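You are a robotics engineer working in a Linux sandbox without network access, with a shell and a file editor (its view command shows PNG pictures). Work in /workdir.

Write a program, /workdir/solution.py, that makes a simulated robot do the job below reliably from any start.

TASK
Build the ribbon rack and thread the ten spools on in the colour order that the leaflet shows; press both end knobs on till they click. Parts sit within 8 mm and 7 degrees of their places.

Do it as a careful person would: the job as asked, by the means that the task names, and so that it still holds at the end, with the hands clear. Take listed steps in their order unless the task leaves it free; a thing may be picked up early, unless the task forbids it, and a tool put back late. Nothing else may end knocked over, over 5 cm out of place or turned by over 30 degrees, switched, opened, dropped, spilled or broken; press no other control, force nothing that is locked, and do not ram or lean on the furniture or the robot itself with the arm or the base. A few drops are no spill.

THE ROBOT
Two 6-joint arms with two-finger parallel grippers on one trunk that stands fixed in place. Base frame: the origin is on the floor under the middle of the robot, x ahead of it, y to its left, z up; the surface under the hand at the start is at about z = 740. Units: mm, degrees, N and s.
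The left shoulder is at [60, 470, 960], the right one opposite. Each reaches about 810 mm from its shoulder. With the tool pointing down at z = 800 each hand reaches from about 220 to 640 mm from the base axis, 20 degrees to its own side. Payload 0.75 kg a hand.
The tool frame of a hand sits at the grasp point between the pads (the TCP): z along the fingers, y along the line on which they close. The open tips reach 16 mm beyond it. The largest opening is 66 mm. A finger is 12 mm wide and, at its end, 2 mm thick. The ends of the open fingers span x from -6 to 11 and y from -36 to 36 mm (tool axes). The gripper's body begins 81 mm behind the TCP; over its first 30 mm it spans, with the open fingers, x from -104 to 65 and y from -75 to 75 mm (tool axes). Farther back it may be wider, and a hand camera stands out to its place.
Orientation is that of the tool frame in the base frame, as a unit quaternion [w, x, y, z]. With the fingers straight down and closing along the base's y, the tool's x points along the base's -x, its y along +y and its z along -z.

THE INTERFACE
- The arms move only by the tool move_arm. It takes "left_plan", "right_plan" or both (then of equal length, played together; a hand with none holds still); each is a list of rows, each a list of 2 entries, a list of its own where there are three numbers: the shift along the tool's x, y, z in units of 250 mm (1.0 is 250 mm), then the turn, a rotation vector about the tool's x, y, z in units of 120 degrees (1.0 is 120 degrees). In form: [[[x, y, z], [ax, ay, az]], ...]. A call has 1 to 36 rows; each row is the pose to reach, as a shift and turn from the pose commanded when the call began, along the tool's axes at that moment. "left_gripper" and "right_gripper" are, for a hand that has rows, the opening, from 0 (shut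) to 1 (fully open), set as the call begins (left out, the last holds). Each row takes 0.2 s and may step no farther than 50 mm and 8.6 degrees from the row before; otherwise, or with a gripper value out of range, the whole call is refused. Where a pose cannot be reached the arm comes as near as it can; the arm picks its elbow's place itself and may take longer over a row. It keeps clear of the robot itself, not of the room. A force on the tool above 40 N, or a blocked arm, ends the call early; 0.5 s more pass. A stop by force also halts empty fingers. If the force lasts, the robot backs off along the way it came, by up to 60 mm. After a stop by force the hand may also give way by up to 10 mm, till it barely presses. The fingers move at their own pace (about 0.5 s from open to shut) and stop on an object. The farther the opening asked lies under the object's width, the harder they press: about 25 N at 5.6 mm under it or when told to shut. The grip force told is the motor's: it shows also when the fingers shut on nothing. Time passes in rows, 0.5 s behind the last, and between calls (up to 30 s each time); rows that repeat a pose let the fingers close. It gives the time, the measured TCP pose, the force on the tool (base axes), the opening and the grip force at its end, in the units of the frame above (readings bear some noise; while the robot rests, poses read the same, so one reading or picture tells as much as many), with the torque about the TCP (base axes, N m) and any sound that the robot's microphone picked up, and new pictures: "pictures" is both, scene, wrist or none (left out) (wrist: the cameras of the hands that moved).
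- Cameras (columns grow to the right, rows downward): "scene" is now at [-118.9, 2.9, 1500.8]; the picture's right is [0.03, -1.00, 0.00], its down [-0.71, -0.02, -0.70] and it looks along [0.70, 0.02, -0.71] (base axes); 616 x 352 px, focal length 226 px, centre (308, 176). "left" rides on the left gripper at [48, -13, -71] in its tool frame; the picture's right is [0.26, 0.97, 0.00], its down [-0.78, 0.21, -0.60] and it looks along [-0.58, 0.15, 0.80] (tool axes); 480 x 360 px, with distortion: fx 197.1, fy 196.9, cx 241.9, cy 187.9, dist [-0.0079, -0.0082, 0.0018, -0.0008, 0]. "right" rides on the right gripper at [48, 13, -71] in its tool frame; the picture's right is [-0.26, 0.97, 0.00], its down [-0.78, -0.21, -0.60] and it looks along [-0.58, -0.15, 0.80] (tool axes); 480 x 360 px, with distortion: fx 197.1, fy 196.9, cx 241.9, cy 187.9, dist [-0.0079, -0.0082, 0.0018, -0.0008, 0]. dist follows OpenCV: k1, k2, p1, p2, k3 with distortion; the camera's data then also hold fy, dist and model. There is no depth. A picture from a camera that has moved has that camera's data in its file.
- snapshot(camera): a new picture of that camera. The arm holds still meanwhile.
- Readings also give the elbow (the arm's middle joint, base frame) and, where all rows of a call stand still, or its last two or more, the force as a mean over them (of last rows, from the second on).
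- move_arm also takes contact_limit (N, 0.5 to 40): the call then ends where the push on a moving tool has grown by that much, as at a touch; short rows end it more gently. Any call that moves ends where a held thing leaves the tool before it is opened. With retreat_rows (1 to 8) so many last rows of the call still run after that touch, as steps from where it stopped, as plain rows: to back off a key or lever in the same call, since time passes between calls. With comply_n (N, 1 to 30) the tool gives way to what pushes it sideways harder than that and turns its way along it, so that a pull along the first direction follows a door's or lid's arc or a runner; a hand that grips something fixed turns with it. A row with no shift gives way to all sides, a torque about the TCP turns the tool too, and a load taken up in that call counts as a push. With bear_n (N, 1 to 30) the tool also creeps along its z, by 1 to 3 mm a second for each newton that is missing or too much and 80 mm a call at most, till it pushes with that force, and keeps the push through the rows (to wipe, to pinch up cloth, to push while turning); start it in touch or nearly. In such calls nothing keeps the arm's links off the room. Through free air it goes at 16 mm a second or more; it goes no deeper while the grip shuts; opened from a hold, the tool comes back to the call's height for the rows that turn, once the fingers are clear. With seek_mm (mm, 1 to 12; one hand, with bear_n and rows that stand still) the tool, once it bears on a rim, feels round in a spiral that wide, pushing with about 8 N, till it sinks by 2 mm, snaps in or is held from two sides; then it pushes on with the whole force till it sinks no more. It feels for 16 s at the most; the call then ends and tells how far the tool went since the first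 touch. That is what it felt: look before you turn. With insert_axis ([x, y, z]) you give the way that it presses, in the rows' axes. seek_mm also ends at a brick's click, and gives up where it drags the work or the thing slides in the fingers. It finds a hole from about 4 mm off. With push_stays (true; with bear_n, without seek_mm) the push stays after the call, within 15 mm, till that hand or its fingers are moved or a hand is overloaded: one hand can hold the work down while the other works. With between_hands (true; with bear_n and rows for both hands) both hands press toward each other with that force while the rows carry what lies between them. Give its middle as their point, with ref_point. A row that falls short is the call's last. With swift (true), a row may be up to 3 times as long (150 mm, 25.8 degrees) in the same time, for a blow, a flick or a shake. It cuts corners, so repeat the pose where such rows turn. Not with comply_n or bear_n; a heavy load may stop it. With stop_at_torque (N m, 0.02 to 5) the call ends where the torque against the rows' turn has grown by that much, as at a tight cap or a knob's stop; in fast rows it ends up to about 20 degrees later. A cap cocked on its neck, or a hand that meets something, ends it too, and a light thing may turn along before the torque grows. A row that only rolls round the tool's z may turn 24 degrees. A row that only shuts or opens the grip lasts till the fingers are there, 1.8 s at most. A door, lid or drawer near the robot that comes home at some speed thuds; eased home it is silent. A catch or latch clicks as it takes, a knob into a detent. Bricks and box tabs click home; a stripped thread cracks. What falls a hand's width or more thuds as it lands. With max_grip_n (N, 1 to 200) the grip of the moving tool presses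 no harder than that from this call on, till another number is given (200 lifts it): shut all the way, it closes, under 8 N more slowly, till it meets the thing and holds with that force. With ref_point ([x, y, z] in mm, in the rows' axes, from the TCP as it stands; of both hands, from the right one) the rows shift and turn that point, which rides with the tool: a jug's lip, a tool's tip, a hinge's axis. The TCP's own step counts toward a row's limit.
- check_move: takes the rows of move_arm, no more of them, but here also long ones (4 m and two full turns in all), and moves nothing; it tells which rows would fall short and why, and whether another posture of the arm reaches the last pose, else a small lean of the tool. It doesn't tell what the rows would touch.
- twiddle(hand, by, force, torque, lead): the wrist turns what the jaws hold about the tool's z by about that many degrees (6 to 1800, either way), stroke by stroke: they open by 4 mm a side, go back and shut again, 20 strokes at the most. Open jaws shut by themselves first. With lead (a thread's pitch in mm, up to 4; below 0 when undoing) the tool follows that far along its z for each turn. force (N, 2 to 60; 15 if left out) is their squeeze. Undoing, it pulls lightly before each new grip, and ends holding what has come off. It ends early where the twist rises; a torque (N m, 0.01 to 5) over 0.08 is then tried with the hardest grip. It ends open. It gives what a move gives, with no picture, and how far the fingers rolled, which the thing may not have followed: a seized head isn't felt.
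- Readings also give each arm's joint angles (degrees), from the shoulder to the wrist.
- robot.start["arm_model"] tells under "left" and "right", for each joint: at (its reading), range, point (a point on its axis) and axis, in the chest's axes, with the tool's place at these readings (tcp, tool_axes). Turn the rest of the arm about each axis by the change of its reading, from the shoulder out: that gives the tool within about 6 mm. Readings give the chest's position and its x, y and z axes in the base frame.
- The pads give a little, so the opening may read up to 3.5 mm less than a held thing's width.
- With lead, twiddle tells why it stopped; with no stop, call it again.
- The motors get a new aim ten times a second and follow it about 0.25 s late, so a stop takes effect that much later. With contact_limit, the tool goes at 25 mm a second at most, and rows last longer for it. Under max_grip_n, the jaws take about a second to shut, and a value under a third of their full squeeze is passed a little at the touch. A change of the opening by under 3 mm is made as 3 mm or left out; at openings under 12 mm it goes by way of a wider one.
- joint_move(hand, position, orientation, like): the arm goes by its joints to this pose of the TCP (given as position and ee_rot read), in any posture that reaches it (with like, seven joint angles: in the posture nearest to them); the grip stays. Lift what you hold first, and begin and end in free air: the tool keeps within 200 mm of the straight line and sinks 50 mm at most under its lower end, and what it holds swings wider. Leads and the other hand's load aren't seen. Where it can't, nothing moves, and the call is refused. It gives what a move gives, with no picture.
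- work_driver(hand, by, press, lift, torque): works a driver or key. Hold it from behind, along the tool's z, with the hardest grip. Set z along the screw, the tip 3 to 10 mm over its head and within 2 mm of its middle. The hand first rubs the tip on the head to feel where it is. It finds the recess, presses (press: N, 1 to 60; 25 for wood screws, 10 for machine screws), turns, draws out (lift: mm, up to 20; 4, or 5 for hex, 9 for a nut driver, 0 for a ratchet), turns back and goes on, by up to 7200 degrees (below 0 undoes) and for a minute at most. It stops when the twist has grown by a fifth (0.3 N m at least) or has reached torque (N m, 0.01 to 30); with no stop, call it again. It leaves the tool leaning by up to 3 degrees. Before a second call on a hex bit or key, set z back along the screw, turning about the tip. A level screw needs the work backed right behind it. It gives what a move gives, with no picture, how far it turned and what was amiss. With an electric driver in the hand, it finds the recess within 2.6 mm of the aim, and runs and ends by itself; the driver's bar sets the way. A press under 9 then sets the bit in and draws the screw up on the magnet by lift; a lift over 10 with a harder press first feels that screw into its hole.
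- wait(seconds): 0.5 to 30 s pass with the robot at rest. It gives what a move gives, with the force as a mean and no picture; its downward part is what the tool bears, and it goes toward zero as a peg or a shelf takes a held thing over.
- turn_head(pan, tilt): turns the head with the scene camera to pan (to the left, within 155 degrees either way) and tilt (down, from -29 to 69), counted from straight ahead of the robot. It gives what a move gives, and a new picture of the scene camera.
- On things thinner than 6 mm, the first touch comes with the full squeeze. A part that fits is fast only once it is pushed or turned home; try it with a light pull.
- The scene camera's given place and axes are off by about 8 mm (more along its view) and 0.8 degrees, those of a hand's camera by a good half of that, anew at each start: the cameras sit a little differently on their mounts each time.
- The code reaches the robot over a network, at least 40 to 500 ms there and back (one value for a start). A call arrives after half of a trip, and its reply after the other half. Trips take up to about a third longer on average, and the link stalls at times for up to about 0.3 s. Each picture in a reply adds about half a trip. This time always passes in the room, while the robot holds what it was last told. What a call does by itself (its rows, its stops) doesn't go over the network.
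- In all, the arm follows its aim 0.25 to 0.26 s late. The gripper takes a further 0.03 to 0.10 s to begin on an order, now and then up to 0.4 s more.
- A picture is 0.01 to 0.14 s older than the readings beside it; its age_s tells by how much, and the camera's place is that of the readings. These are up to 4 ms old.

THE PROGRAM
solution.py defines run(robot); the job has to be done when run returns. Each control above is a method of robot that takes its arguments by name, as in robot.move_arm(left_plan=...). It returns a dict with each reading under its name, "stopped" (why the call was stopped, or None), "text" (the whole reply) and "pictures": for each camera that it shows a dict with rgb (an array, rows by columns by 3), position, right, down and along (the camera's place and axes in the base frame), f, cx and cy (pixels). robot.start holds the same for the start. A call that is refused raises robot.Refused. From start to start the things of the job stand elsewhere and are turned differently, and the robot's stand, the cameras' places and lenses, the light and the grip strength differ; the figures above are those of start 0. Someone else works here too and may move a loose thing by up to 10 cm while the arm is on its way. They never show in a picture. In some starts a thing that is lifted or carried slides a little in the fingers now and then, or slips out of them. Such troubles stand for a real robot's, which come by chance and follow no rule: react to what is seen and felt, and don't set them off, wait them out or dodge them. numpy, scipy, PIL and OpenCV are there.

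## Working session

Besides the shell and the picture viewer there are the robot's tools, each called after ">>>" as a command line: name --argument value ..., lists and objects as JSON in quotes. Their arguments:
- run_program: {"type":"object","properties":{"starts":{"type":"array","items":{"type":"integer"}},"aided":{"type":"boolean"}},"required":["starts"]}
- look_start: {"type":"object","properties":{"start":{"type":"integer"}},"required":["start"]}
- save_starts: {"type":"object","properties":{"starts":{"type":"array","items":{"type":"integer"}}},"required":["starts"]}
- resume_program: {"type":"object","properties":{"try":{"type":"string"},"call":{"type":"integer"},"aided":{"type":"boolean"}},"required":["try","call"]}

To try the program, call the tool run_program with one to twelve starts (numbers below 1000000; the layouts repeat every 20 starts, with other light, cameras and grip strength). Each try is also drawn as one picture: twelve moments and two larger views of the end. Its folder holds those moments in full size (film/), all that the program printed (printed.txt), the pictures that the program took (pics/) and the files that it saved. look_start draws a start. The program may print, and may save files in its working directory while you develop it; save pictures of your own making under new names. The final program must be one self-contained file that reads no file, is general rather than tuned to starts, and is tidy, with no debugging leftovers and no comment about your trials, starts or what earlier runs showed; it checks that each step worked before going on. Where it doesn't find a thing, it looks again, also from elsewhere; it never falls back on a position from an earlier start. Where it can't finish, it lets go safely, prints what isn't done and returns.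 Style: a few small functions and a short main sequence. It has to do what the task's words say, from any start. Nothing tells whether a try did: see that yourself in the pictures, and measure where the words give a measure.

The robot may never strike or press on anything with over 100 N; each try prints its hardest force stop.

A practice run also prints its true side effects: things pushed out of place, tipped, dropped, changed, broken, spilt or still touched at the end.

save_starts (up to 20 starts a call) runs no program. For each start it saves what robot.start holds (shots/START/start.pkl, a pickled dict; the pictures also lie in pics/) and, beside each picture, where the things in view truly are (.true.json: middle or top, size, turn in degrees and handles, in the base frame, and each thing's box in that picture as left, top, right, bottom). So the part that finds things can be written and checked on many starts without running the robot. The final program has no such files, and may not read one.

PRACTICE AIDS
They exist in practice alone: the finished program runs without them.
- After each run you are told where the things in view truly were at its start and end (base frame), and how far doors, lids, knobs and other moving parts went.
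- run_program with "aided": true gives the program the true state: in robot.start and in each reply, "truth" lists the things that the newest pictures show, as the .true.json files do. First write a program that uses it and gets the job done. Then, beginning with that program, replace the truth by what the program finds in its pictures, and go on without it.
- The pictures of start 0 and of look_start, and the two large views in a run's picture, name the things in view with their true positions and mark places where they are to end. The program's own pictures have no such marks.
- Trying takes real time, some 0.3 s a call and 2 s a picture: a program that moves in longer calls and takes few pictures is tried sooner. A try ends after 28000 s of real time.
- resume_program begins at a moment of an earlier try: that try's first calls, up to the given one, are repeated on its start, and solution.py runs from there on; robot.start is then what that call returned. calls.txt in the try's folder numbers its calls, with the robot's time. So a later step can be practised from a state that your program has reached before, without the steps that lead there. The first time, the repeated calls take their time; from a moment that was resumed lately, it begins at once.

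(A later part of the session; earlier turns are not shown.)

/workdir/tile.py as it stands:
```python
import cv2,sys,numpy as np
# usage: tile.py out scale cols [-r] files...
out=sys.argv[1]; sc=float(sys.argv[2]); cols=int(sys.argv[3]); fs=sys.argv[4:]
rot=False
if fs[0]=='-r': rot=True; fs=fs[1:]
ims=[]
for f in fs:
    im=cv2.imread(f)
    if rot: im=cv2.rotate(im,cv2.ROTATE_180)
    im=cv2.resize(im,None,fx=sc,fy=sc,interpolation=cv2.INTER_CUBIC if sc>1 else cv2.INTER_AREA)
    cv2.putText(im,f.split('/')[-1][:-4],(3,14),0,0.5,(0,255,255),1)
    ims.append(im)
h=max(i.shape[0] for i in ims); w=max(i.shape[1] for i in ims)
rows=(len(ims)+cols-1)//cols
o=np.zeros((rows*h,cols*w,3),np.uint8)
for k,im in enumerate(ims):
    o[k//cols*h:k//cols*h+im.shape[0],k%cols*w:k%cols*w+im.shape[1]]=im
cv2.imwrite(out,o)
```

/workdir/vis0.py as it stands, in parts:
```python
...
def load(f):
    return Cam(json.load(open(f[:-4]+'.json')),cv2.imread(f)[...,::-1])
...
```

```bash
cd /workdir/runs/051_start5011/pics && python ../../../tile.py /workdir/view/a.png 0.9 4 535_right.png 539_left.png 540_left.png 541_left.png 543_left.png 545_left.png 555_left.png 556_left.png 558_left.png 559_left.png 560_left.png 563_left.png 564_left.png 565_left.png 570_left.png 571_left.png 573_left.png 581_left.png 582_left.png 584_left.png; cat /workdir/devtools.py
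```

```text
"""Development helpers: recording, overlays, replay, checkpoints."""
import sys, os, pickle, time, glob, traceback, copy
import numpy as np, cv2
np.set_printoptions(suppress=True, precision=2, linewidth=200)
import re
STD = re.compile(r'^(time|left_|right_|chest|head pan|left joints allow|right joints allow)')
def notes(r): return ' | '.join(l for l in r.get('text', '').split('\n') if not STD.match(l) and not l.startswith('stops so far'))
def pack(r):
    r = dict(r); r['pictures'] = {k: dict(p, rgb=cv2.imencode('.png', p['rgb'])[1]) for k, p in r.get('pictures', {}).items()}
    return r
def unpack(r):
    r = dict(r); r['pictures'] = {k: dict(p, rgb=cv2.imdecode(p['rgb'], 1)) for k, p in r.get('pictures', {}).items()}
    return r
class Recorder:
    def __init__(s, robot, first=0):
        s.robot, s.start, s.Refused, s.calls = robot, robot.start, robot.Refused, first
        s.file = open('replies.pkl', 'wb'); pickle.dump(('start', {}, pack(robot.start)), s.file); s.reply = robot.start
    def __getattr__(s, name):
        f = getattr(s.robot, name)
        def call(**kw):
            try: r = f(**kw)
            except s.Refused as e:
                print('REFUSED', name, e); raise
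            s.calls += 1; s.reply = r
            pickle.dump((name, kw, pack(r)), s.file); s.file.flush()
            if name != 'snapshot' and (notes(r) or r.get('stopped')): log(f'  [{s.calls}] {name}', {k: v for k, v in kw.items() if 'plan' not in k}, r.get('stopped'), '::', notes(r)[:400])
            return r
        return call
def records(folder):
    f = open(folder + '/replies.pkl', 'rb'); out = []
    while True:
        try: out.append(pickle.load(f))
        except Exception: return out
def overlay(m, fit, name, s=2):
    p = fit.picture
    im = cv2.resize(p.rgb.astype(np.uint8)[..., ::-1], None, fx=s, fy=s, interpolation=cv2.INTER_CUBIC)
    try:
        e = m.Edges(p, fit.belief.bodies(), list(fit.agreement)); e.match(np.full(len(e.owner), 2.))
        good = (e.weights > 0) & (np.linalg.norm(e.found - e.pixels, axis=1) < e.tolerance)
        for u, g in zip(e.pixels, good):
            cv2.circle(im, tuple(np.round(((u + .5) * s - .5) * 16).astype(int)), 14, (0, 255, 0) if g else (0, 0, 255), -1, cv2.LINE_AA, 4)
    except Exception as ex: print('overlay', ex)
    if 'head' not in p.camera.name: im = cv2.rotate(im, cv2.ROTATE_180)
    cv2.imwrite(name, im, [cv2.IMWRITE_JPEG_QUALITY, 88])
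def brief(fit):
    return ' '.join(f'{b.name.split()[0]}:{n}/{a:.2f}/{fit.colour.get(b, -1):.2f}{"" if b in fit.present else "!" if b in fit.absent else "?"}' for b, (n, a) in fit.agreement.items() if b in fit.absent or b.name == 'kit' or b in FOCUS or 'hand' in getattr(b.parent, 'name', ''))
FOCUS = []

def instrument(m, rec):
    """Logs looks, failures and lags of a run."""
    os.makedirs('ov', exist_ok=True); os.makedirs('ck', exist_ok=True); lags = []
    observe = m.Bench.observe
    def obs(self, shot, camera):
        t = time.time(); fit = observe(self, shot, camera)
        log(f'[{rec.calls}] {camera.name} {time.time()-t:.1f}s', brief(fit)); overlay(m, fit, f'ov/{rec.calls:03d}.jpg')
        for arm in self.arms:
            if arm.held: log('    held', arm.held.local[:3, 3].round(1), arm.held.local[:3, 1].round(3) * 57.3, 'base', m.gap(self.base.local, np.eye(4))[[0,1,5]].round(1), 'upr', m.gap(self.upright.local, np.eye(4))[[1,3]].round(1))
        return fit
    m.Bench.observe = obs
    follow = m.Arm.follow
    def fol(self, path, *a, **kw):
        before = self.angles; ok = follow(self, path, *a, **kw)
        lags.append((self.side, before, self.aim, self.command, self.angles, self.direction.copy(), self.moved.copy(), ok, len(path)))
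        log(f'   [{rec.calls}] {self.side[0]} n{len(path)} miss', (self.pose_at(self.angles)[:3, 3] - self.pose_at(self.aim)[:3, 3]).round(1), 'q', self.angles.round(), 'F', self.force, 'open', self.opening)
        return ok
    m.Arm.follow = fol
    pick = m.pick
    def pk(bench, part, *a, **k):
        FOCUS[:] = [part]; log('== pick', part.name); return pick(bench, part, *a, **k)
    m.pick = pk
    advance = m.advance
    def adv(arm, seat, end, *a, **k):
        r = advance(arm, seat, end, *a, **k)
        T = np.linalg.inv(seat.pose()) @ seat.part.pose @ np.linalg.inv(seat.stance())
        log(f'  advance to {end - seat.depth:.0f}: at {seat.error()[0] - seat.depth:.1f}', np.delete((T @ (*seat.lead, 1))[:3] - seat.lead, abs(seat.way).argmax()).round(1), 'tilt', m.gap(T, np.eye(4))[3:].round(1), 'F', arm.force, '' if r else 'BLOCKED')
        return r
    m.advance = adv
    def wrap(owner, name, before=None, after=None):
        f = getattr(owner, name)
        def g(*a, **k):
            n, t = rec.calls, time.time()
            if before: before(*a, **k)
            try: r = f(*a, **k)
            except Exception as e:
                if not isinstance(e, m.Failure) and not getattr(e, 'told', 0): traceback.print_exc(file=sys.stdout)
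                if not getattr(e, 'told', 0): e.told = 1; log(f'!! [{rec.calls}] FAILURE in {name}: {e} @', [x.name for x in traceback.extract_tb(e.__traceback__) if x.name not in ('g', 'fol', 'adv', 'ch', 'pk')])
                raise
            if after: log(f'  [{n}-{rec.calls}] {name}', after(r, *a, **k))
            return r
        setattr(owner, name, g)
    def focus(part, text): FOCUS[:] = [part]; log(text, part.name)
    wrap(m, 'feed', after=lambda r, arm, start, stroke, *a: f'{np.linalg.norm(stroke):.0f}: left {r:.1f}')
    wrap(m, 'borne', after=lambda r, arm, slack: r)
    wrap(m, 'squeeze', after=lambda r, bench, way: bench.left.clicked)
    wrap(m, 'shut_on', after=lambda r, bench, arm, part, *a: (arm.side, part.name, arm.opening, arm.tool.pose[:3, 2]))
    wrap(m, 'hand_over', lambda bench, giver, goals: log('== hand over', giver.held.name), lambda r, *a: r.side)
    wrap(m, 'put_down', lambda bench, arm: log('== put down', arm.held.name))
    wrap(m, 'push_home', lambda bench, rod: focus(rod, '== push home'), lambda r, bench, rod: round(rod.sticking_out(), 1))
    wrap(m.Bench, 'find', lambda bench, part: focus(part, '== find'), lambda r, bench, part: m.gap(part.pose, bench.kit.pose))
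    wrap(m.Bench, 'locate', after=lambda r, bench, part, *a: (m.gap(r[0], bench.kit.pose), round(r[1], 2)))
    wrap(m.Bench, 'confirm', lambda bench, part: FOCUS.__setitem__(slice(None), [part]), lambda r, bench, part: (part.name, r, m.gap(part.local, np.eye(4))))
    wrap(m, 'recover', lambda bench, afresh: log('== recover', afresh)); wrap(m, 'witness', lambda bench, arm: log('== witness')); wrap(m, 'feel', lambda arm, seat: log('== feel'), lambda r, *a: r)
    wrap(m, 'threaded_depth', after=lambda r, bench, arm, seat, rods: (round(r, 1), [round(rod.sticking_out(), 1) for rod in rods], [round(bench.belief.cov[bench.belief.span(rod), bench.belief.span(rod)][1, 1] ** .5, 1) for rod in rods]))
    wrap(m, 'lead_in', after=lambda r, bench, arm, seat: (arm.side, r, np.round(seat.error(), 1)))
    wrap(m, 'look_over', lambda bench: log('== look over')); wrap(m, 'attempt')
    together = m.together
    def tog(commands):
        r = together(commands); log(f'  [{rec.calls}] together', *[f'F {a.force} at {(a.tool.pose - a.pose_at(a.aim))[:3, 3].round(1)}' for a in commands]); return r
    m.together = tog
    for name in [n for n in dir(m) if n.startswith('fit_') or n in ('survey', 'finish')]:
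        def before(bench, *a, name=name):
            checkpoint(bench, f'step{rec.calls:03d}'); log('#####', name, *[getattr(x, 'name', x) for x in a], 'time', rec.reply['time'])
        wrap(m, name, before)
    choose = m.choose
    def ch(bench, part, *a, **k):
        t = time.time(); r = choose(bench, part, *a, **k); log(f'  choose {time.time() - t:.1f}s', r[0].side, 'tool z', (part.pose @ r[1])[:3, 2], 'x', (part.pose @ r[1])[:3, 0], 'at', r[1][:3, 3]); return r
    m.choose = ch
def log(*a):
    with open('log.txt', 'a') as f: print(*a, file=f)
def checkpoint(bench, name, **extra):
    rec = bench.robot; pics = bench.pictures
    for o in [bench] + bench.arms: o.robot = None
    bench.pictures = []
    pickle.dump((rec.calls, bench, extra), open(f'{name}.pkl' if '/' in name else f'ck_{name}.pkl', 'wb'))
    bench.pictures = pics
    for o in [bench] + bench.arms: o.robot = rec
    if '/' not in name: log('## checkpoint', name, 'call', rec.calls)
def restore(path, rec=None):
    calls, bench, extra = pickle.load(open('/workdir/runs/' + path, 'rb'))
    if rec: rec.calls = calls
    for o in [bench] + bench.arms: o.robot = rec
    bench.arms[1].other, bench.arms[0].other = bench.arms
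    return bench
def refresh(m, bench):
    """Gives the parts of an old checkpoint their present models."""
    import types
    start = pickle.load(open('/workdir/shots/0/start.pkl', 'rb')); new = m.Bench(types.SimpleNamespace(start=start))
    for old, part in zip([bench.kit] + bench.parts, [new.kit] + new.parts):
        for key in ('corners', 'skin', 'model', 'symmetries', 'rests', 'grips', 'widths', 'costs', 'placers'): setattr(old, key, getattr(part, key))
        if old.shapes: old.shapes = part.shapes or part.model
    bench.room.shapes = m.room_shapes(); bench.rails = m.Frame('rails', bench.kit, shapes=bench.kit.shapes[1:])
    for arm in bench.arms: arm.__dict__.setdefault('adrift', False)
    for arm in bench.arms: arm.tool.shapes = m.hand_shapes(round(arm.opening))
    return bench
def resume(m, robot, path):
    """Runs the main loop from a checkpoint."""
    rec = Recorder(robot); bench = refresh(m, restore(path, rec)); instrument(m, rec)
    m.Bench.__init__ = lambda self, robot: setattr(self, '__dict__', vars(bench))
    for arm in bench.arms: arm.shot = None
    return rec, bench
def looks(m, run):
    """Yields (call, bench after the look, picture) of a run."""
    folder = glob.glob('/workdir/runs/' + run + '*')[0]; R = records(folder); cks = sorted(glob.glob(folder + '/ck/*.pkl'))
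    calls = [int(os.path.basename(c)[:-4]) for c in cks]
    with_pictures = [k for k, r in enumerate(R) if k and r[2]['pictures']]
    first = calls[0] - with_pictures[0]
    for call, ck in zip(calls, cks):
        bench = restore(ck.split('/runs/')[1]); r = unpack(R[call - first][2])
        for arm in bench.arms:
            if arm.side in r['pictures']: yield call, bench, m.Picture(r['pictures'][arm.side], arm.camera)
```

View /workdir/view/a.png

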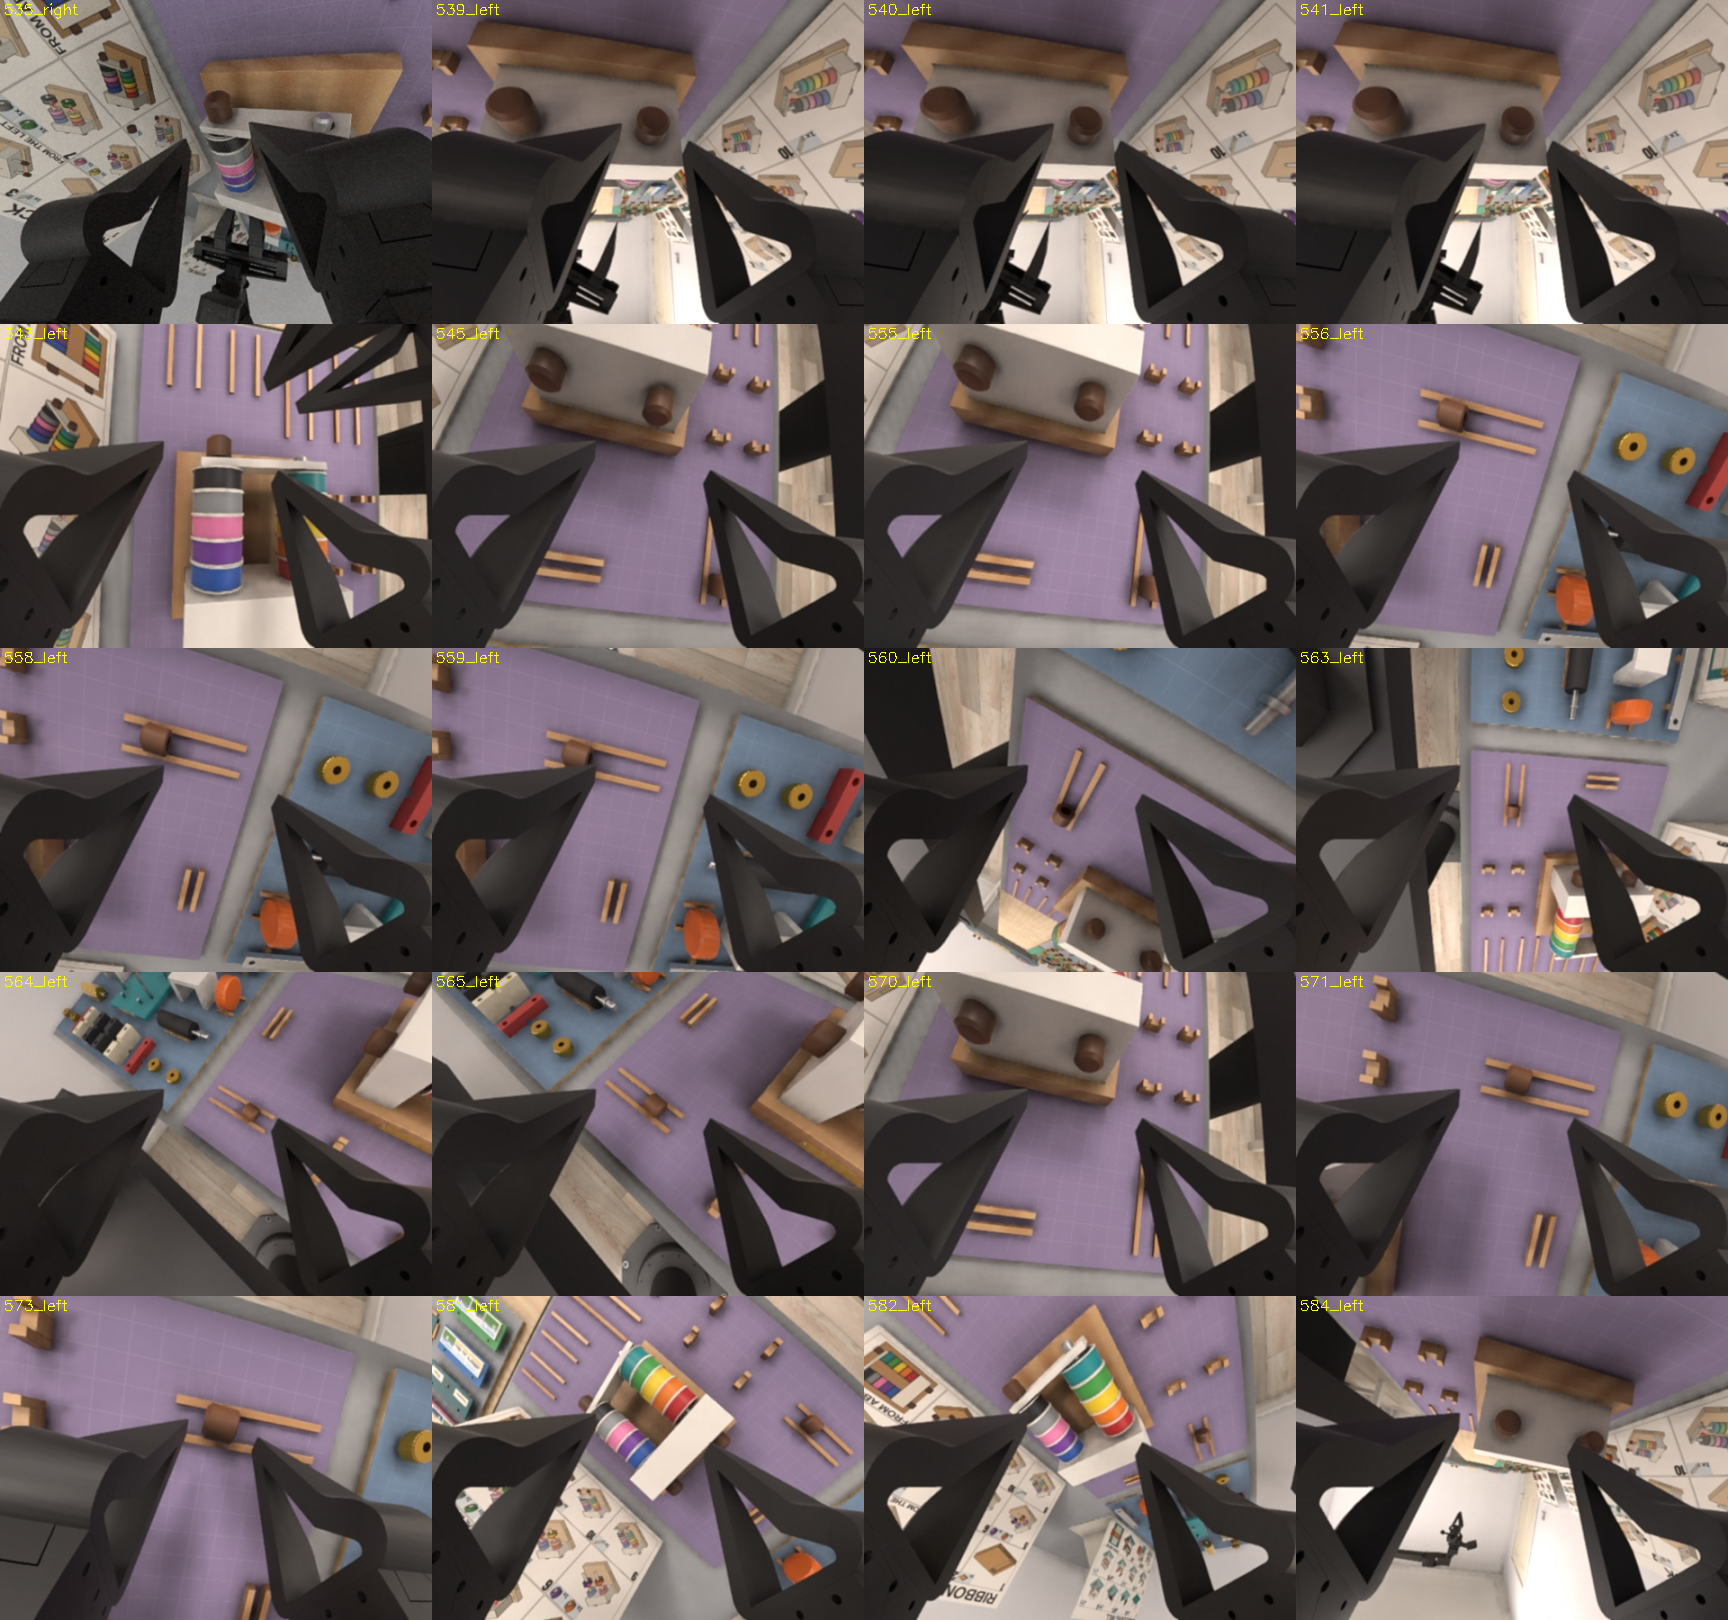

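```bash
cd /workdir/runs/051_start5011/pics && python ../../../crop.py /workdir/view/a.png 130 30 220 170 2.0 4 556_left.png 560_left.png 563_left.png 564_left.png 565_left.png 571_left.png 573_left.png 585_left.png 586_left.png 596_left.png 597_left.png 611_left.png 612_left.png 614_left.png 626_left.png 627_left.png; cat 573_left.json; cat /workdir/crop.py
```

```text
{"position": [331.1, 311.2, 872.4], "right": [-0.1728, 0.9756, 0.1355], "down": [0.9713, 0.1461, 0.1874], "along": [0.163, 0.1641, -0.9729], "f": 197.1, "cx": 241.9, "cy": 187.9, "fy": 196.9, "dist": [-0.0079, -0.0082, 0.0018, -0.0008, 0], "model": "radial", "age_s": 0.015}import cv2,sys,numpy as np
# crop.py out x0 y0 w h scale cols files
out=sys.argv[1]; x,y,w,h=map(int,sys.argv[2:6]); sc=float(sys.argv[6]); cols=int(sys.argv[7]); ims=[]
for f in sys.argv[8:]:
    im=cv2.imread(f)
    if im.shape[1]==480: im=cv2.resize(cv2.rotate(im,cv2.ROTATE_180),None,fx=2,fy=2,interpolation=cv2.INTER_CUBIC)
    im=cv2.resize(im[y:y+h,x:x+w],None,fx=sc,fy=sc,interpolation=cv2.INTER_CUBIC); cv2.putText(im,f.split('/')[-1][:-4],(3,14),0,0.5,(0,255,255),1); ims.append(im)
while len(ims)%cols: ims.append(ims[0]*0)
cv2.imwrite(out,np.vstack([np.hstack(ims[k:k+cols]) for k in range(0,len(ims),cols)]))
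```

View /workdir/view/a.png

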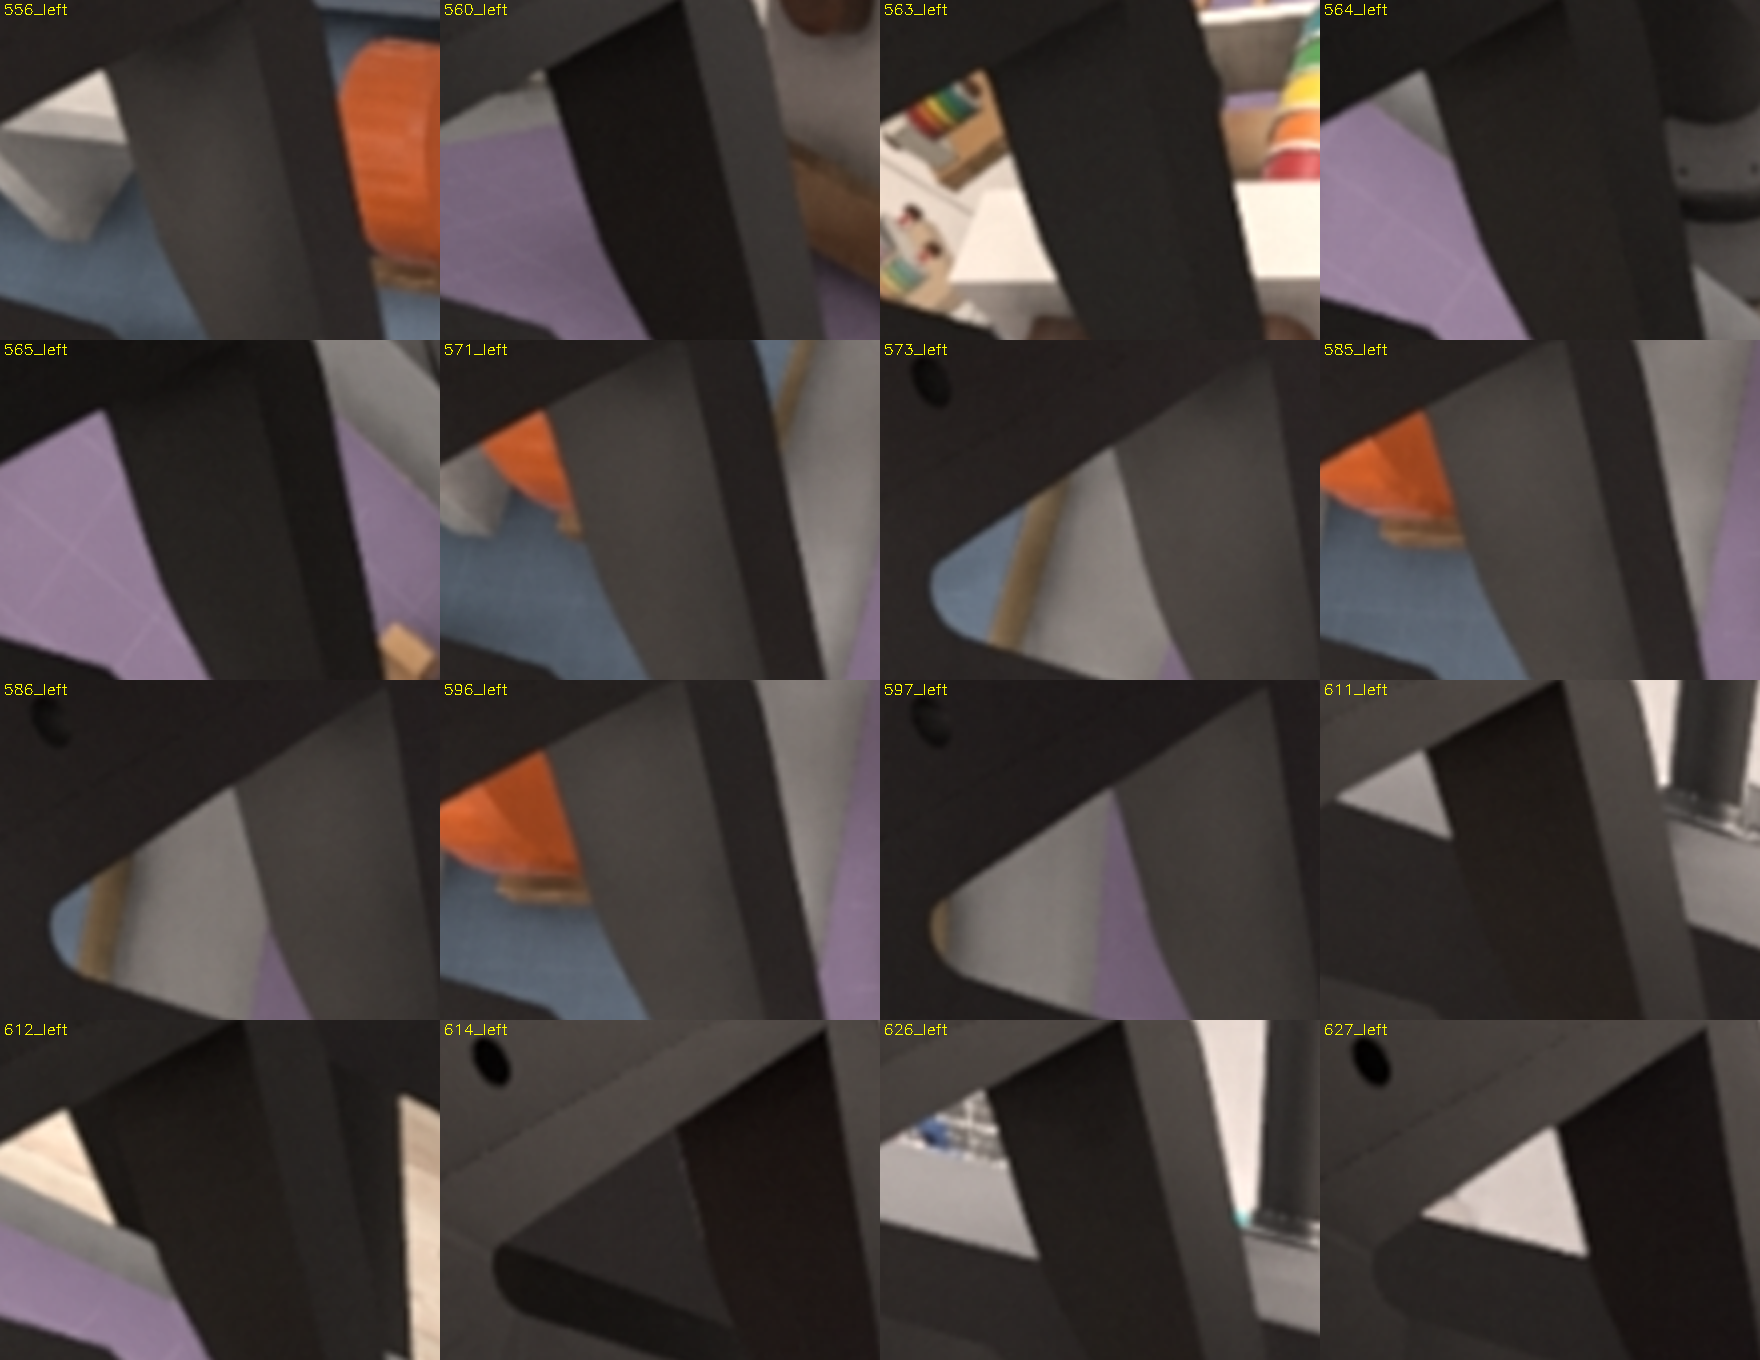

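```bash
cd /workdir/runs/051_start5011/pics && python ../../../tile.py /workdir/view/a.png 0.8 4 585_left.png 586_left.png 596_left.png 597_left.png 611_left.png 612_left.png 614_left.png 626_left.png 627_left.png 638_left.png 639_left.png 640_left.png; for k in 555 556 558 559 560 563 564 565 570 571 573; do python -c "
import json;d=json.load(open('${k}_left.json'));print($k,d['position'],d['along'])"; done
```

```text
555 [438.8, 329.8, 939.1] [-0.1547, -0.1727, -0.9727]
556 [323.2, 367.7, 919.7] [0.3351, 0.1558, -0.9292]
558 [323.1, 367.8, 919.7] [0.3355, 0.1564, -0.929]
559 [314.1, 373.4, 922.1] [0.2987, 0.1692, -0.9392]
560 [342.8, 482.5, 896.3] [0.005, -0.7008, -0.7133]
563 [294.4, 403.1, 1052.2] [0.1346, -0.2865, -0.9486]
564 [257.0, 231.2, 1003.0] [0.0482, 0.3796, -0.9239]
565 [261.9, 244.1, 943.1] [0.1597, 0.2484, -0.9554]
570 [439.9, 327.9, 940.3] [-0.1522, -0.1743, -0.9728]
571 [356.1, 306.9, 915.6] [0.1393, 0.1754, -0.9746]
573 [331.1, 311.2, 872.4] [0.163, 0.1641, -0.9729]
```

View /workdir/view/a.png

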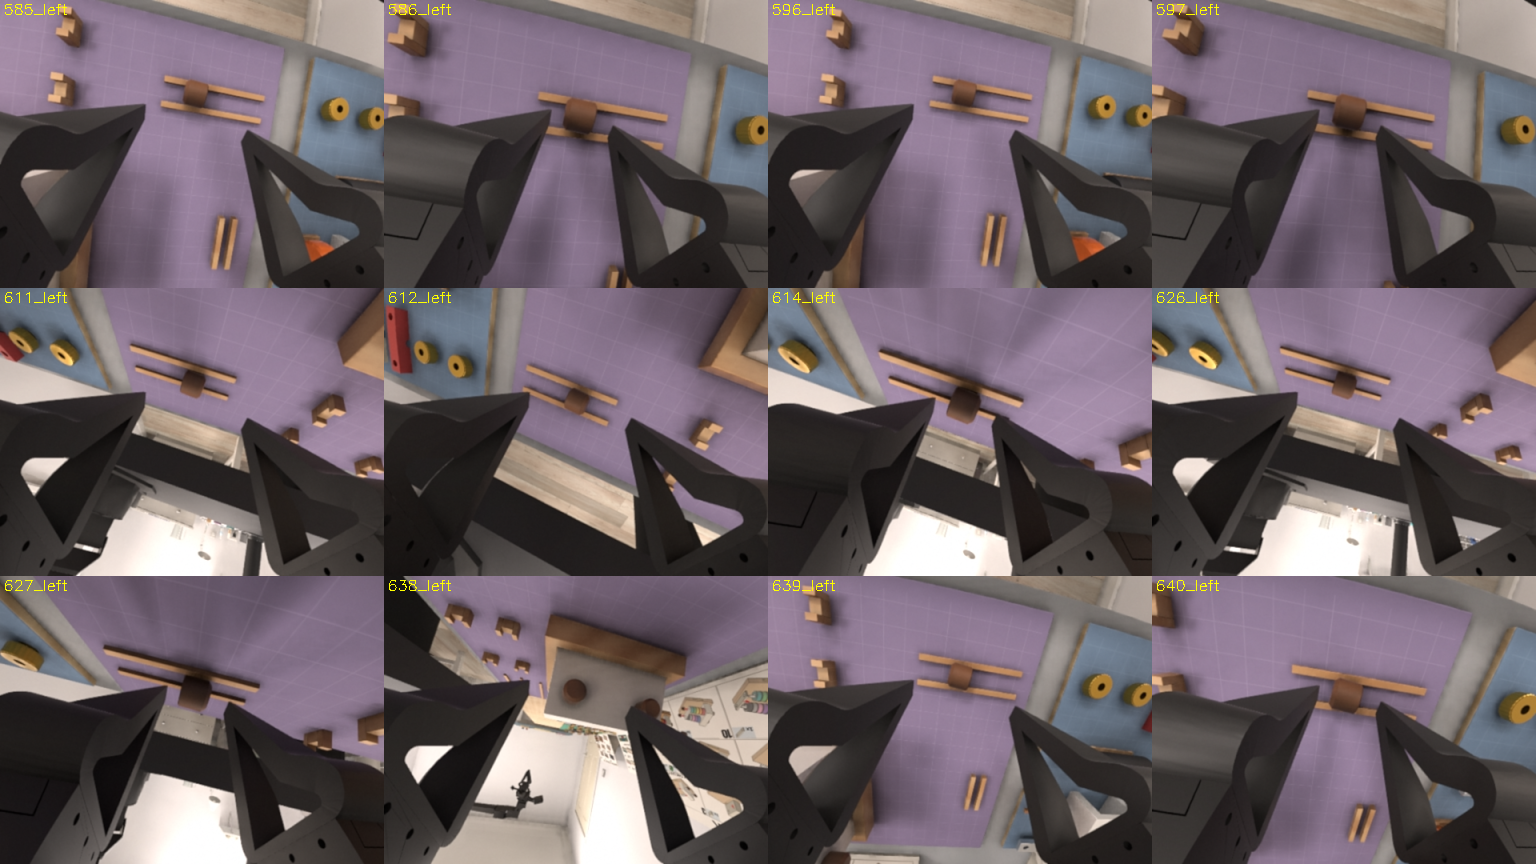

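```bash
cd /workdir/runs/051_start5016/pics && python ../../../tile.py /workdir/view/a.png 0.8 4 $(ls *.png | head -12 | tail -8) $(ls *.png | tail -8); tail -60 ../calls.txt | tr '\n' ';'; cat /workdir/mock.py
```

```text
470 1102.5 s move_arm;471 1104.1 s move_arm;472 1107.0 s move_arm;473 1111.5 s move_arm;474 1119.5 s move_arm;475 1124.7 s move_arm;476 1130.9 s move_arm;477 1132.5 s move_arm;478 1136.1 s move_arm;479 1140.4 s move_arm;480 1146.0 s move_arm;481 1147.5 s move_arm;482 1150.4 s move_arm;483 1155.1 s move_arm;484 1163.3 s move_arm;485 1174.5 s move_arm;486 1175.9 s move_arm;487 1178.2 s move_arm;488 1179.5 s move_arm;489 1180.9 s move_arm;490 1182.1 s move_arm;491 1184.0 s move_arm;492 1185.6 s move_arm;493 1187.0 s move_arm;494 1188.5 s move_arm;495 1190.1 s move_arm;496 1197.7 s move_arm;497 1199.3 s move_arm;498 1209.4 s move_arm;499 1210.8 s move_arm;500 1221.4 s move_arm;501 1222.5 s move_arm;502 1224.8 s move_arm;503 1226.2 s move_arm;504 1227.5 s move_arm;505 1228.7 s move_arm;506 1230.7 s move_arm;507 1232.2 s move_arm;508 1233.6 s move_arm;509 1235.2 s move_arm;510 1236.7 s move_arm;511 1243.0 s move_arm;512 1244.6 s move_arm;513 1251.1 s move_arm;514 1254.7 s move_arm;515 1265.8 s move_arm;516 1266.8 s move_arm;517 1269.5 s move_arm;518 1270.9 s move_arm;519 1272.4 s move_arm;520 1273.5 s move_arm;521 1275.5 s move_arm;522 1277.1 s move_arm;523 1278.5 s move_arm;524 1279.8 s move_arm;525 1281.4 s move_arm;526 1293.5 s move_arm;527 1301.2 s move_arm;528 1302.8 s move_arm;529 1308.2 s move_arm;"""Kinematic dry run of the planner on the layouts: mock.py LAYOUT [first step]"""
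from devtools import *
import json, types
import main as m
from main import *
NOISE = float(os.environ.get('NOISE', 0))
def truth(n):
    things = {}
    for f in glob.glob(f'/workdir/shots/{n}/pics/*.true.json'):
        for t in json.load(open(f))['things']: things.setdefault(t['name'], t)
    return things
class Robot:
    class Refused(Exception): pass
    def __init__(s, n):
        s.start = pickle.load(open(f'/workdir/shots/{n}/start.pkl', 'rb')); s.state = dict(s.start, pictures={}, stopped=None, text=''); s.calls = 0; s.width = 0
    def move_arm(s, **kw):
        s.calls += 1
        for side in ('left', 'right'):
            if side + '_plan' in kw:
                T = Arm.read_pose(types.SimpleNamespace(side=side), s.state); row = kw[side + '_plan'][-1]
                T = T @ pose(np.array(row[0]) * 250, np.array(row[1]) * 120)
                s.state[side + '_position'] = T[:3, 3]; s.state[side + '_ee_rot'] = np.roll(Rotation.from_matrix(T[:3, :3]).as_quat(), 1)
            if side + '_gripper' in kw: s.state[side + '_opening'] = kw[side + '_gripper'] * 66 or s.width
        return dict(s.state, pictures={side: 1 for side in ('left', 'right') if 'pictures' in kw and side + '_plan' in kw})
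    def joint_move(s, **kw): return s.state
def dry(n, first=0, shift=None, verbose=True, last=99):
    robot = Robot(n); bench = Bench(robot); things = truth(n); out = []
    say = lambda *a: out.append(' '.join(str(x) for x in a))
    c = np.array([t for k, t in things.items() if 'red' in k][0]['centre']); kit = np.r_[np.round((c[:2] - (554, -161)) / 50) * 50, 0] + (475.25, 157.85, 749)
    move = np.zeros(3) if shift is None else np.r_[shift, 0] + (475.25, 157.85, 749) - kit
    bench.belief.put(bench.kit, pose(kit + move), spread(0, 0))
    u, t = things['white upright'], things['white tie bar']
    bench.belief.put(bench.upright, pose(np.array(u['centre']) - 48.5 * Z + move, (u['yaw'] + 90) * Z), spread(0, 0))
    bench.belief.put(bench.tie, pose(np.array(t['centre']) + move, (t['yaw'] + 90) * Z) @ turned(X, t['tilt']), spread(0, 0))
    for p in bench.parts: p.shapes = p.model
    for arm in bench.arms: arm.follow(arm.glide([PARKED]))
    m.friction = lambda a, d: 0 * a
    def look(self, arm): arm.shot = None; return types.SimpleNamespace(present=self.parts + [self.kit], absent=[], tally=lambda p: (1, 1))
    Bench.look = look; m.borne = lambda *a: True; m.squeeze = lambda a, b: setattr(bench.right, 'clicked', True); Arm.press = lambda *a: True
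    def shut_on(bench, arm, part, hold, width, *a):
        robot.width = width; O['shut_on'](bench, arm, part, hold, width, *a); robot.width = 0
        if part.parent is not bench.kit and 'hand' not in part.parent.name: say(f'clamp{arm.side[0].upper()} z{arm.tool.pose[:3, 2].round(1)} at{hold[:3, 3].round()} strain{strain(arm.angles):.1f} q{arm.angles[1:3].round()}')
    def grasp(bench, arm, part, hold, width, *a):
        O['grasp'](bench, arm, part, hold, width, *a)
        if a and a[0] < SPARE: say('TIGHT')
        if NOISE: part.local = part.local @ stepped(NOISE * np.random.normal(size=6) * spread((1, .2, 1), (.7, 1.5, .7)))
        k = np.argmin([abs((part.symmetries @ g) - hold).sum((1, 2)).min() for g in part.grips])
        say(f'{arm.side[0].upper()}:w{width:g},z{(arm.tool.pose[:3, 2]).round(1)}'.replace(' ', ''))
    def squeeze(bench, rod):
        a = bench.right; a.clicked = True; say(f'sqR z{a.tool.pose[:3, 2].round(1)} x{a.tool.pose[:3, 0].round(1)} at{inv(a.held.local)[:3, 3].round()} strain{strain(a.angles):.1f} q{a.angles.round()}')
    m.squeeze = squeeze
    def stance_costs(*a): c = O['stance_costs'](*a); say(f'st{c.min():.1f}' + (f'/{c.argmin() // 4}' if len(c) == 20 else '')); return c
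    def view(self, arm, target, *a, **k):
        try: r = O['view'](self, arm, target, *a, **k)
        except Failure as f: say('NOVIEW', f); raise
        d = target - arm.camera.pose[:3, 3]; hid = render(self.obstacles(arm, [a[3] if len(a) > 3 else None]), target, -unit(d)[None])[0][0] < norm(d)
        say(f'view{arm.side[0].upper()}:{norm(d):.0f}{unit(d).round(1)}{"HID" * int(hid)}'.replace(' ', '')); return r
    Bench.view = view
    m.grasp, m.stance_costs, m.shut_on = grasp, stance_costs, shut_on
    for k, (name, step, *args) in enumerate(leaflet(bench)[1:last]):
        t0 = time.time(); out.clear()
        if k < first:
            if step is fit_upright: bench.belief.attach(bench.upright, bench.base); bench.upright.local = pose(SLOT_FLOOR * Z)
            if step is fit_rod: args[0].local = pose(21 * Y); hang(bench, args[0], 0, 0)
            if step is fit_spool: args[1].parent = args[0].hole; args[1].local = pose((51 - ROD_LENGTH) * Y); hang(bench, args[0], 0, 0)
            if step is fit_tie:
                bench.belief.attach(bench.tie, bench.upright); bench.tie.local = pose((0, -129.5, 65))
                for rod in bench.rods: hang(bench, rod, 0, 0, 22.6)
            continue
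        try: step(bench, *args)
        except Failure as f: say('FAILURE', f); print(n, name, *out, traceback.extract_tb(f.__traceback__)[-3].name, traceback.extract_tb(f.__traceback__)[-2].name); return
        if verbose: print(n, name, *out, f'({time.time() - t0:.0f}s)', flush=True)
    print(n, 'calls', robot.calls)
O = dict(view=m.Bench.view, grasp=m.grasp, stance_costs=m.stance_costs, shut_on=m.shut_on)
if __name__ == '__main__':
    for n in sys.argv[1].split(','):
        n, *shift = map(int, n.split(':')); print('shift', shift) if shift else 0; dry(n, int(sys.argv[2]) if len(sys.argv) > 2 else 0, shift or None, last=int(sys.argv[3]) + 2 if len(sys.argv) > 3 else 99)
```

View /workdir/view/a.png

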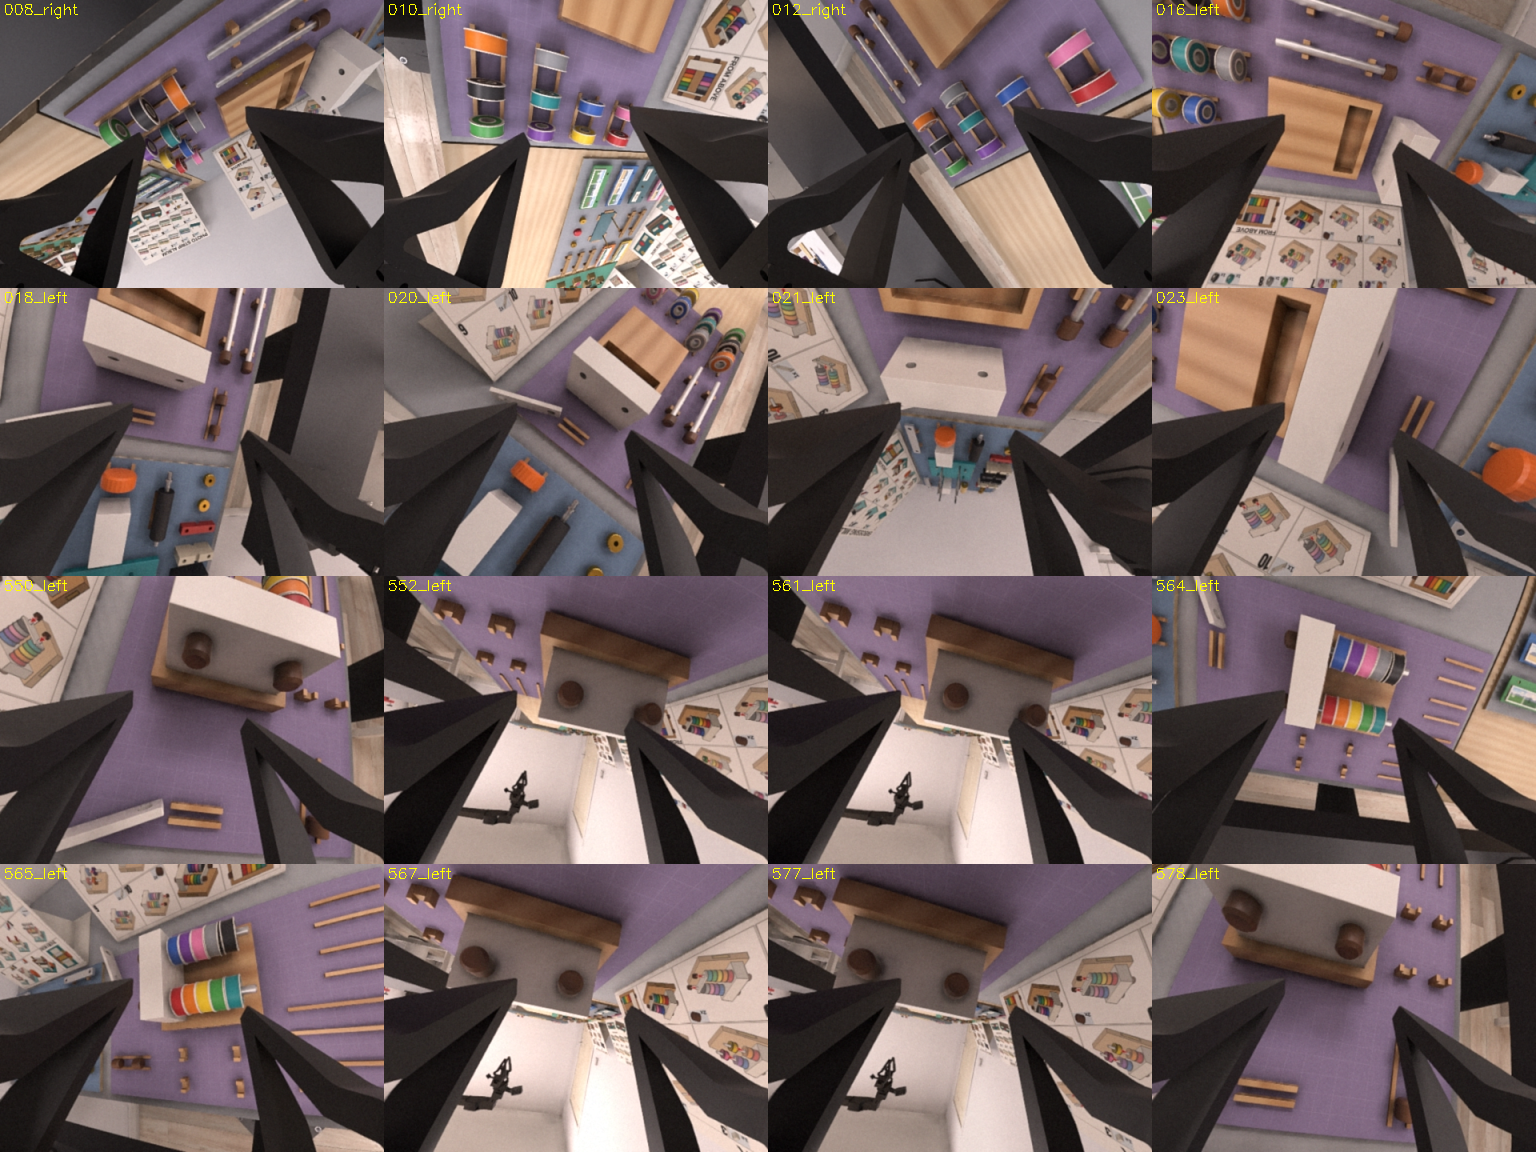

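>>> save_starts --starts '[5008,5010,5011,5014,5016,5004]'

```text
shots/5008: start.pkl, pics/000_scene.true.json, pics/000_right.true.json, pics/000_left.true.json
shots/5010: start.pkl, pics/000_scene.true.json, pics/000_right.true.json, pics/000_left.true.json
shots/5011: start.pkl, pics/000_scene.true.json, pics/000_right.true.json, pics/000_left.true.json
shots/5014: start.pkl, pics/000_scene.true.json, pics/000_right.true.json, pics/000_left.true.json
shots/5016: start.pkl, pics/000_scene.true.json, pics/000_right.true.json, pics/000_left.true.json
shots/5004: start.pkl, pics/000_scene.true.json, pics/000_right.true.json, pics/000_left.true.json
```

```bash
cd /workdir && ls runs/051_start5016/pics | grep png | head -40 | tr '\n' ' '; head -45 runs/051_start5016/calls.txt | tr '\n' ';'; cat runs/051_start5016/pics/00*_scene.json
```

```text
000_left.png 000_right.png 000_scene.png 007_scene.png 008_right.png 010_right.png 012_right.png 016_left.png 018_left.png 020_left.png 021_left.png 023_left.png 025_left.png 027_left.png 028_left.png 030_left.png 032_left.png 033_left.png 038_left.png 041_left.png 042_right.png 046_left.png 047_left.png 060_left.png 061_right.png 066_left.png 067_right.png 070_left.png 071_left.png 084_left.png 093_left.png 094_left.png 095_left.png 102_left.png 104_right.png 107_left.png 108_left.png 110_left.png 118_left.png 132_left.png 1 1.1 s joint_move;2 5.2 s move_arm;3 6.2 s joint_move;4 11.6 s move_arm;5 13.0 s turn_head;6 24.8 s move_arm;7 38.5 s move_arm;8 45.6 s move_arm;9 52.7 s move_arm;10 58.3 s move_arm;11 68.1 s move_arm;12 72.7 s move_arm;13 80.2 s move_arm;14 89.0 s move_arm;15 100.7 s move_arm;16 105.9 s move_arm;17 114.5 s move_arm;18 126.4 s move_arm;19 132.2 s move_arm;20 134.2 s move_arm;21 135.8 s move_arm;22 136.7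 s move_arm;23 138.3 s move_arm;24 140.1 s move_arm;25 149.6 s move_arm;26 151.1 s move_arm;27 157.8 s move_arm;28 167.8 s move_arm;29 169.0 s move_arm;30 171.0 s move_arm;31 172.6 s move_arm;32 173.6 s move_arm;33 174.7 s move_arm;34 175.9 s move_arm;35 177.1 s move_arm;36 178.2 s move_arm;37 179.2 s move_arm;38 180.2 s move_arm;39 181.1 s move_arm;40 182.1 s move_arm;41 183.1 s move_arm;42 185.4 s move_arm;43 191.9 s move_arm;44 198.3 s move_arm;45 206.7 s move_arm;{"position": [-136.6, -12.5, 1480.1], "right": [-0.1755, -0.9845, 0.0], "down": [-0.8551, 0.1525, -0.4956], "along": [0.4879, -0.087, -0.8685], "f": 267.3, "cx": 308.0, "cy": 176.0, "age_s": 0.037}{"position": [-129.0, 0.1, 1486.9], "right": [0.0013, -1.0, 0.0], "down": [-0.8201, -0.0011, -0.5722], "along": [0.5722, 0.0008, -0.8201], "f": 267.3, "cx": 308.0, "cy": 176.0, "age_s": 0.028}
```

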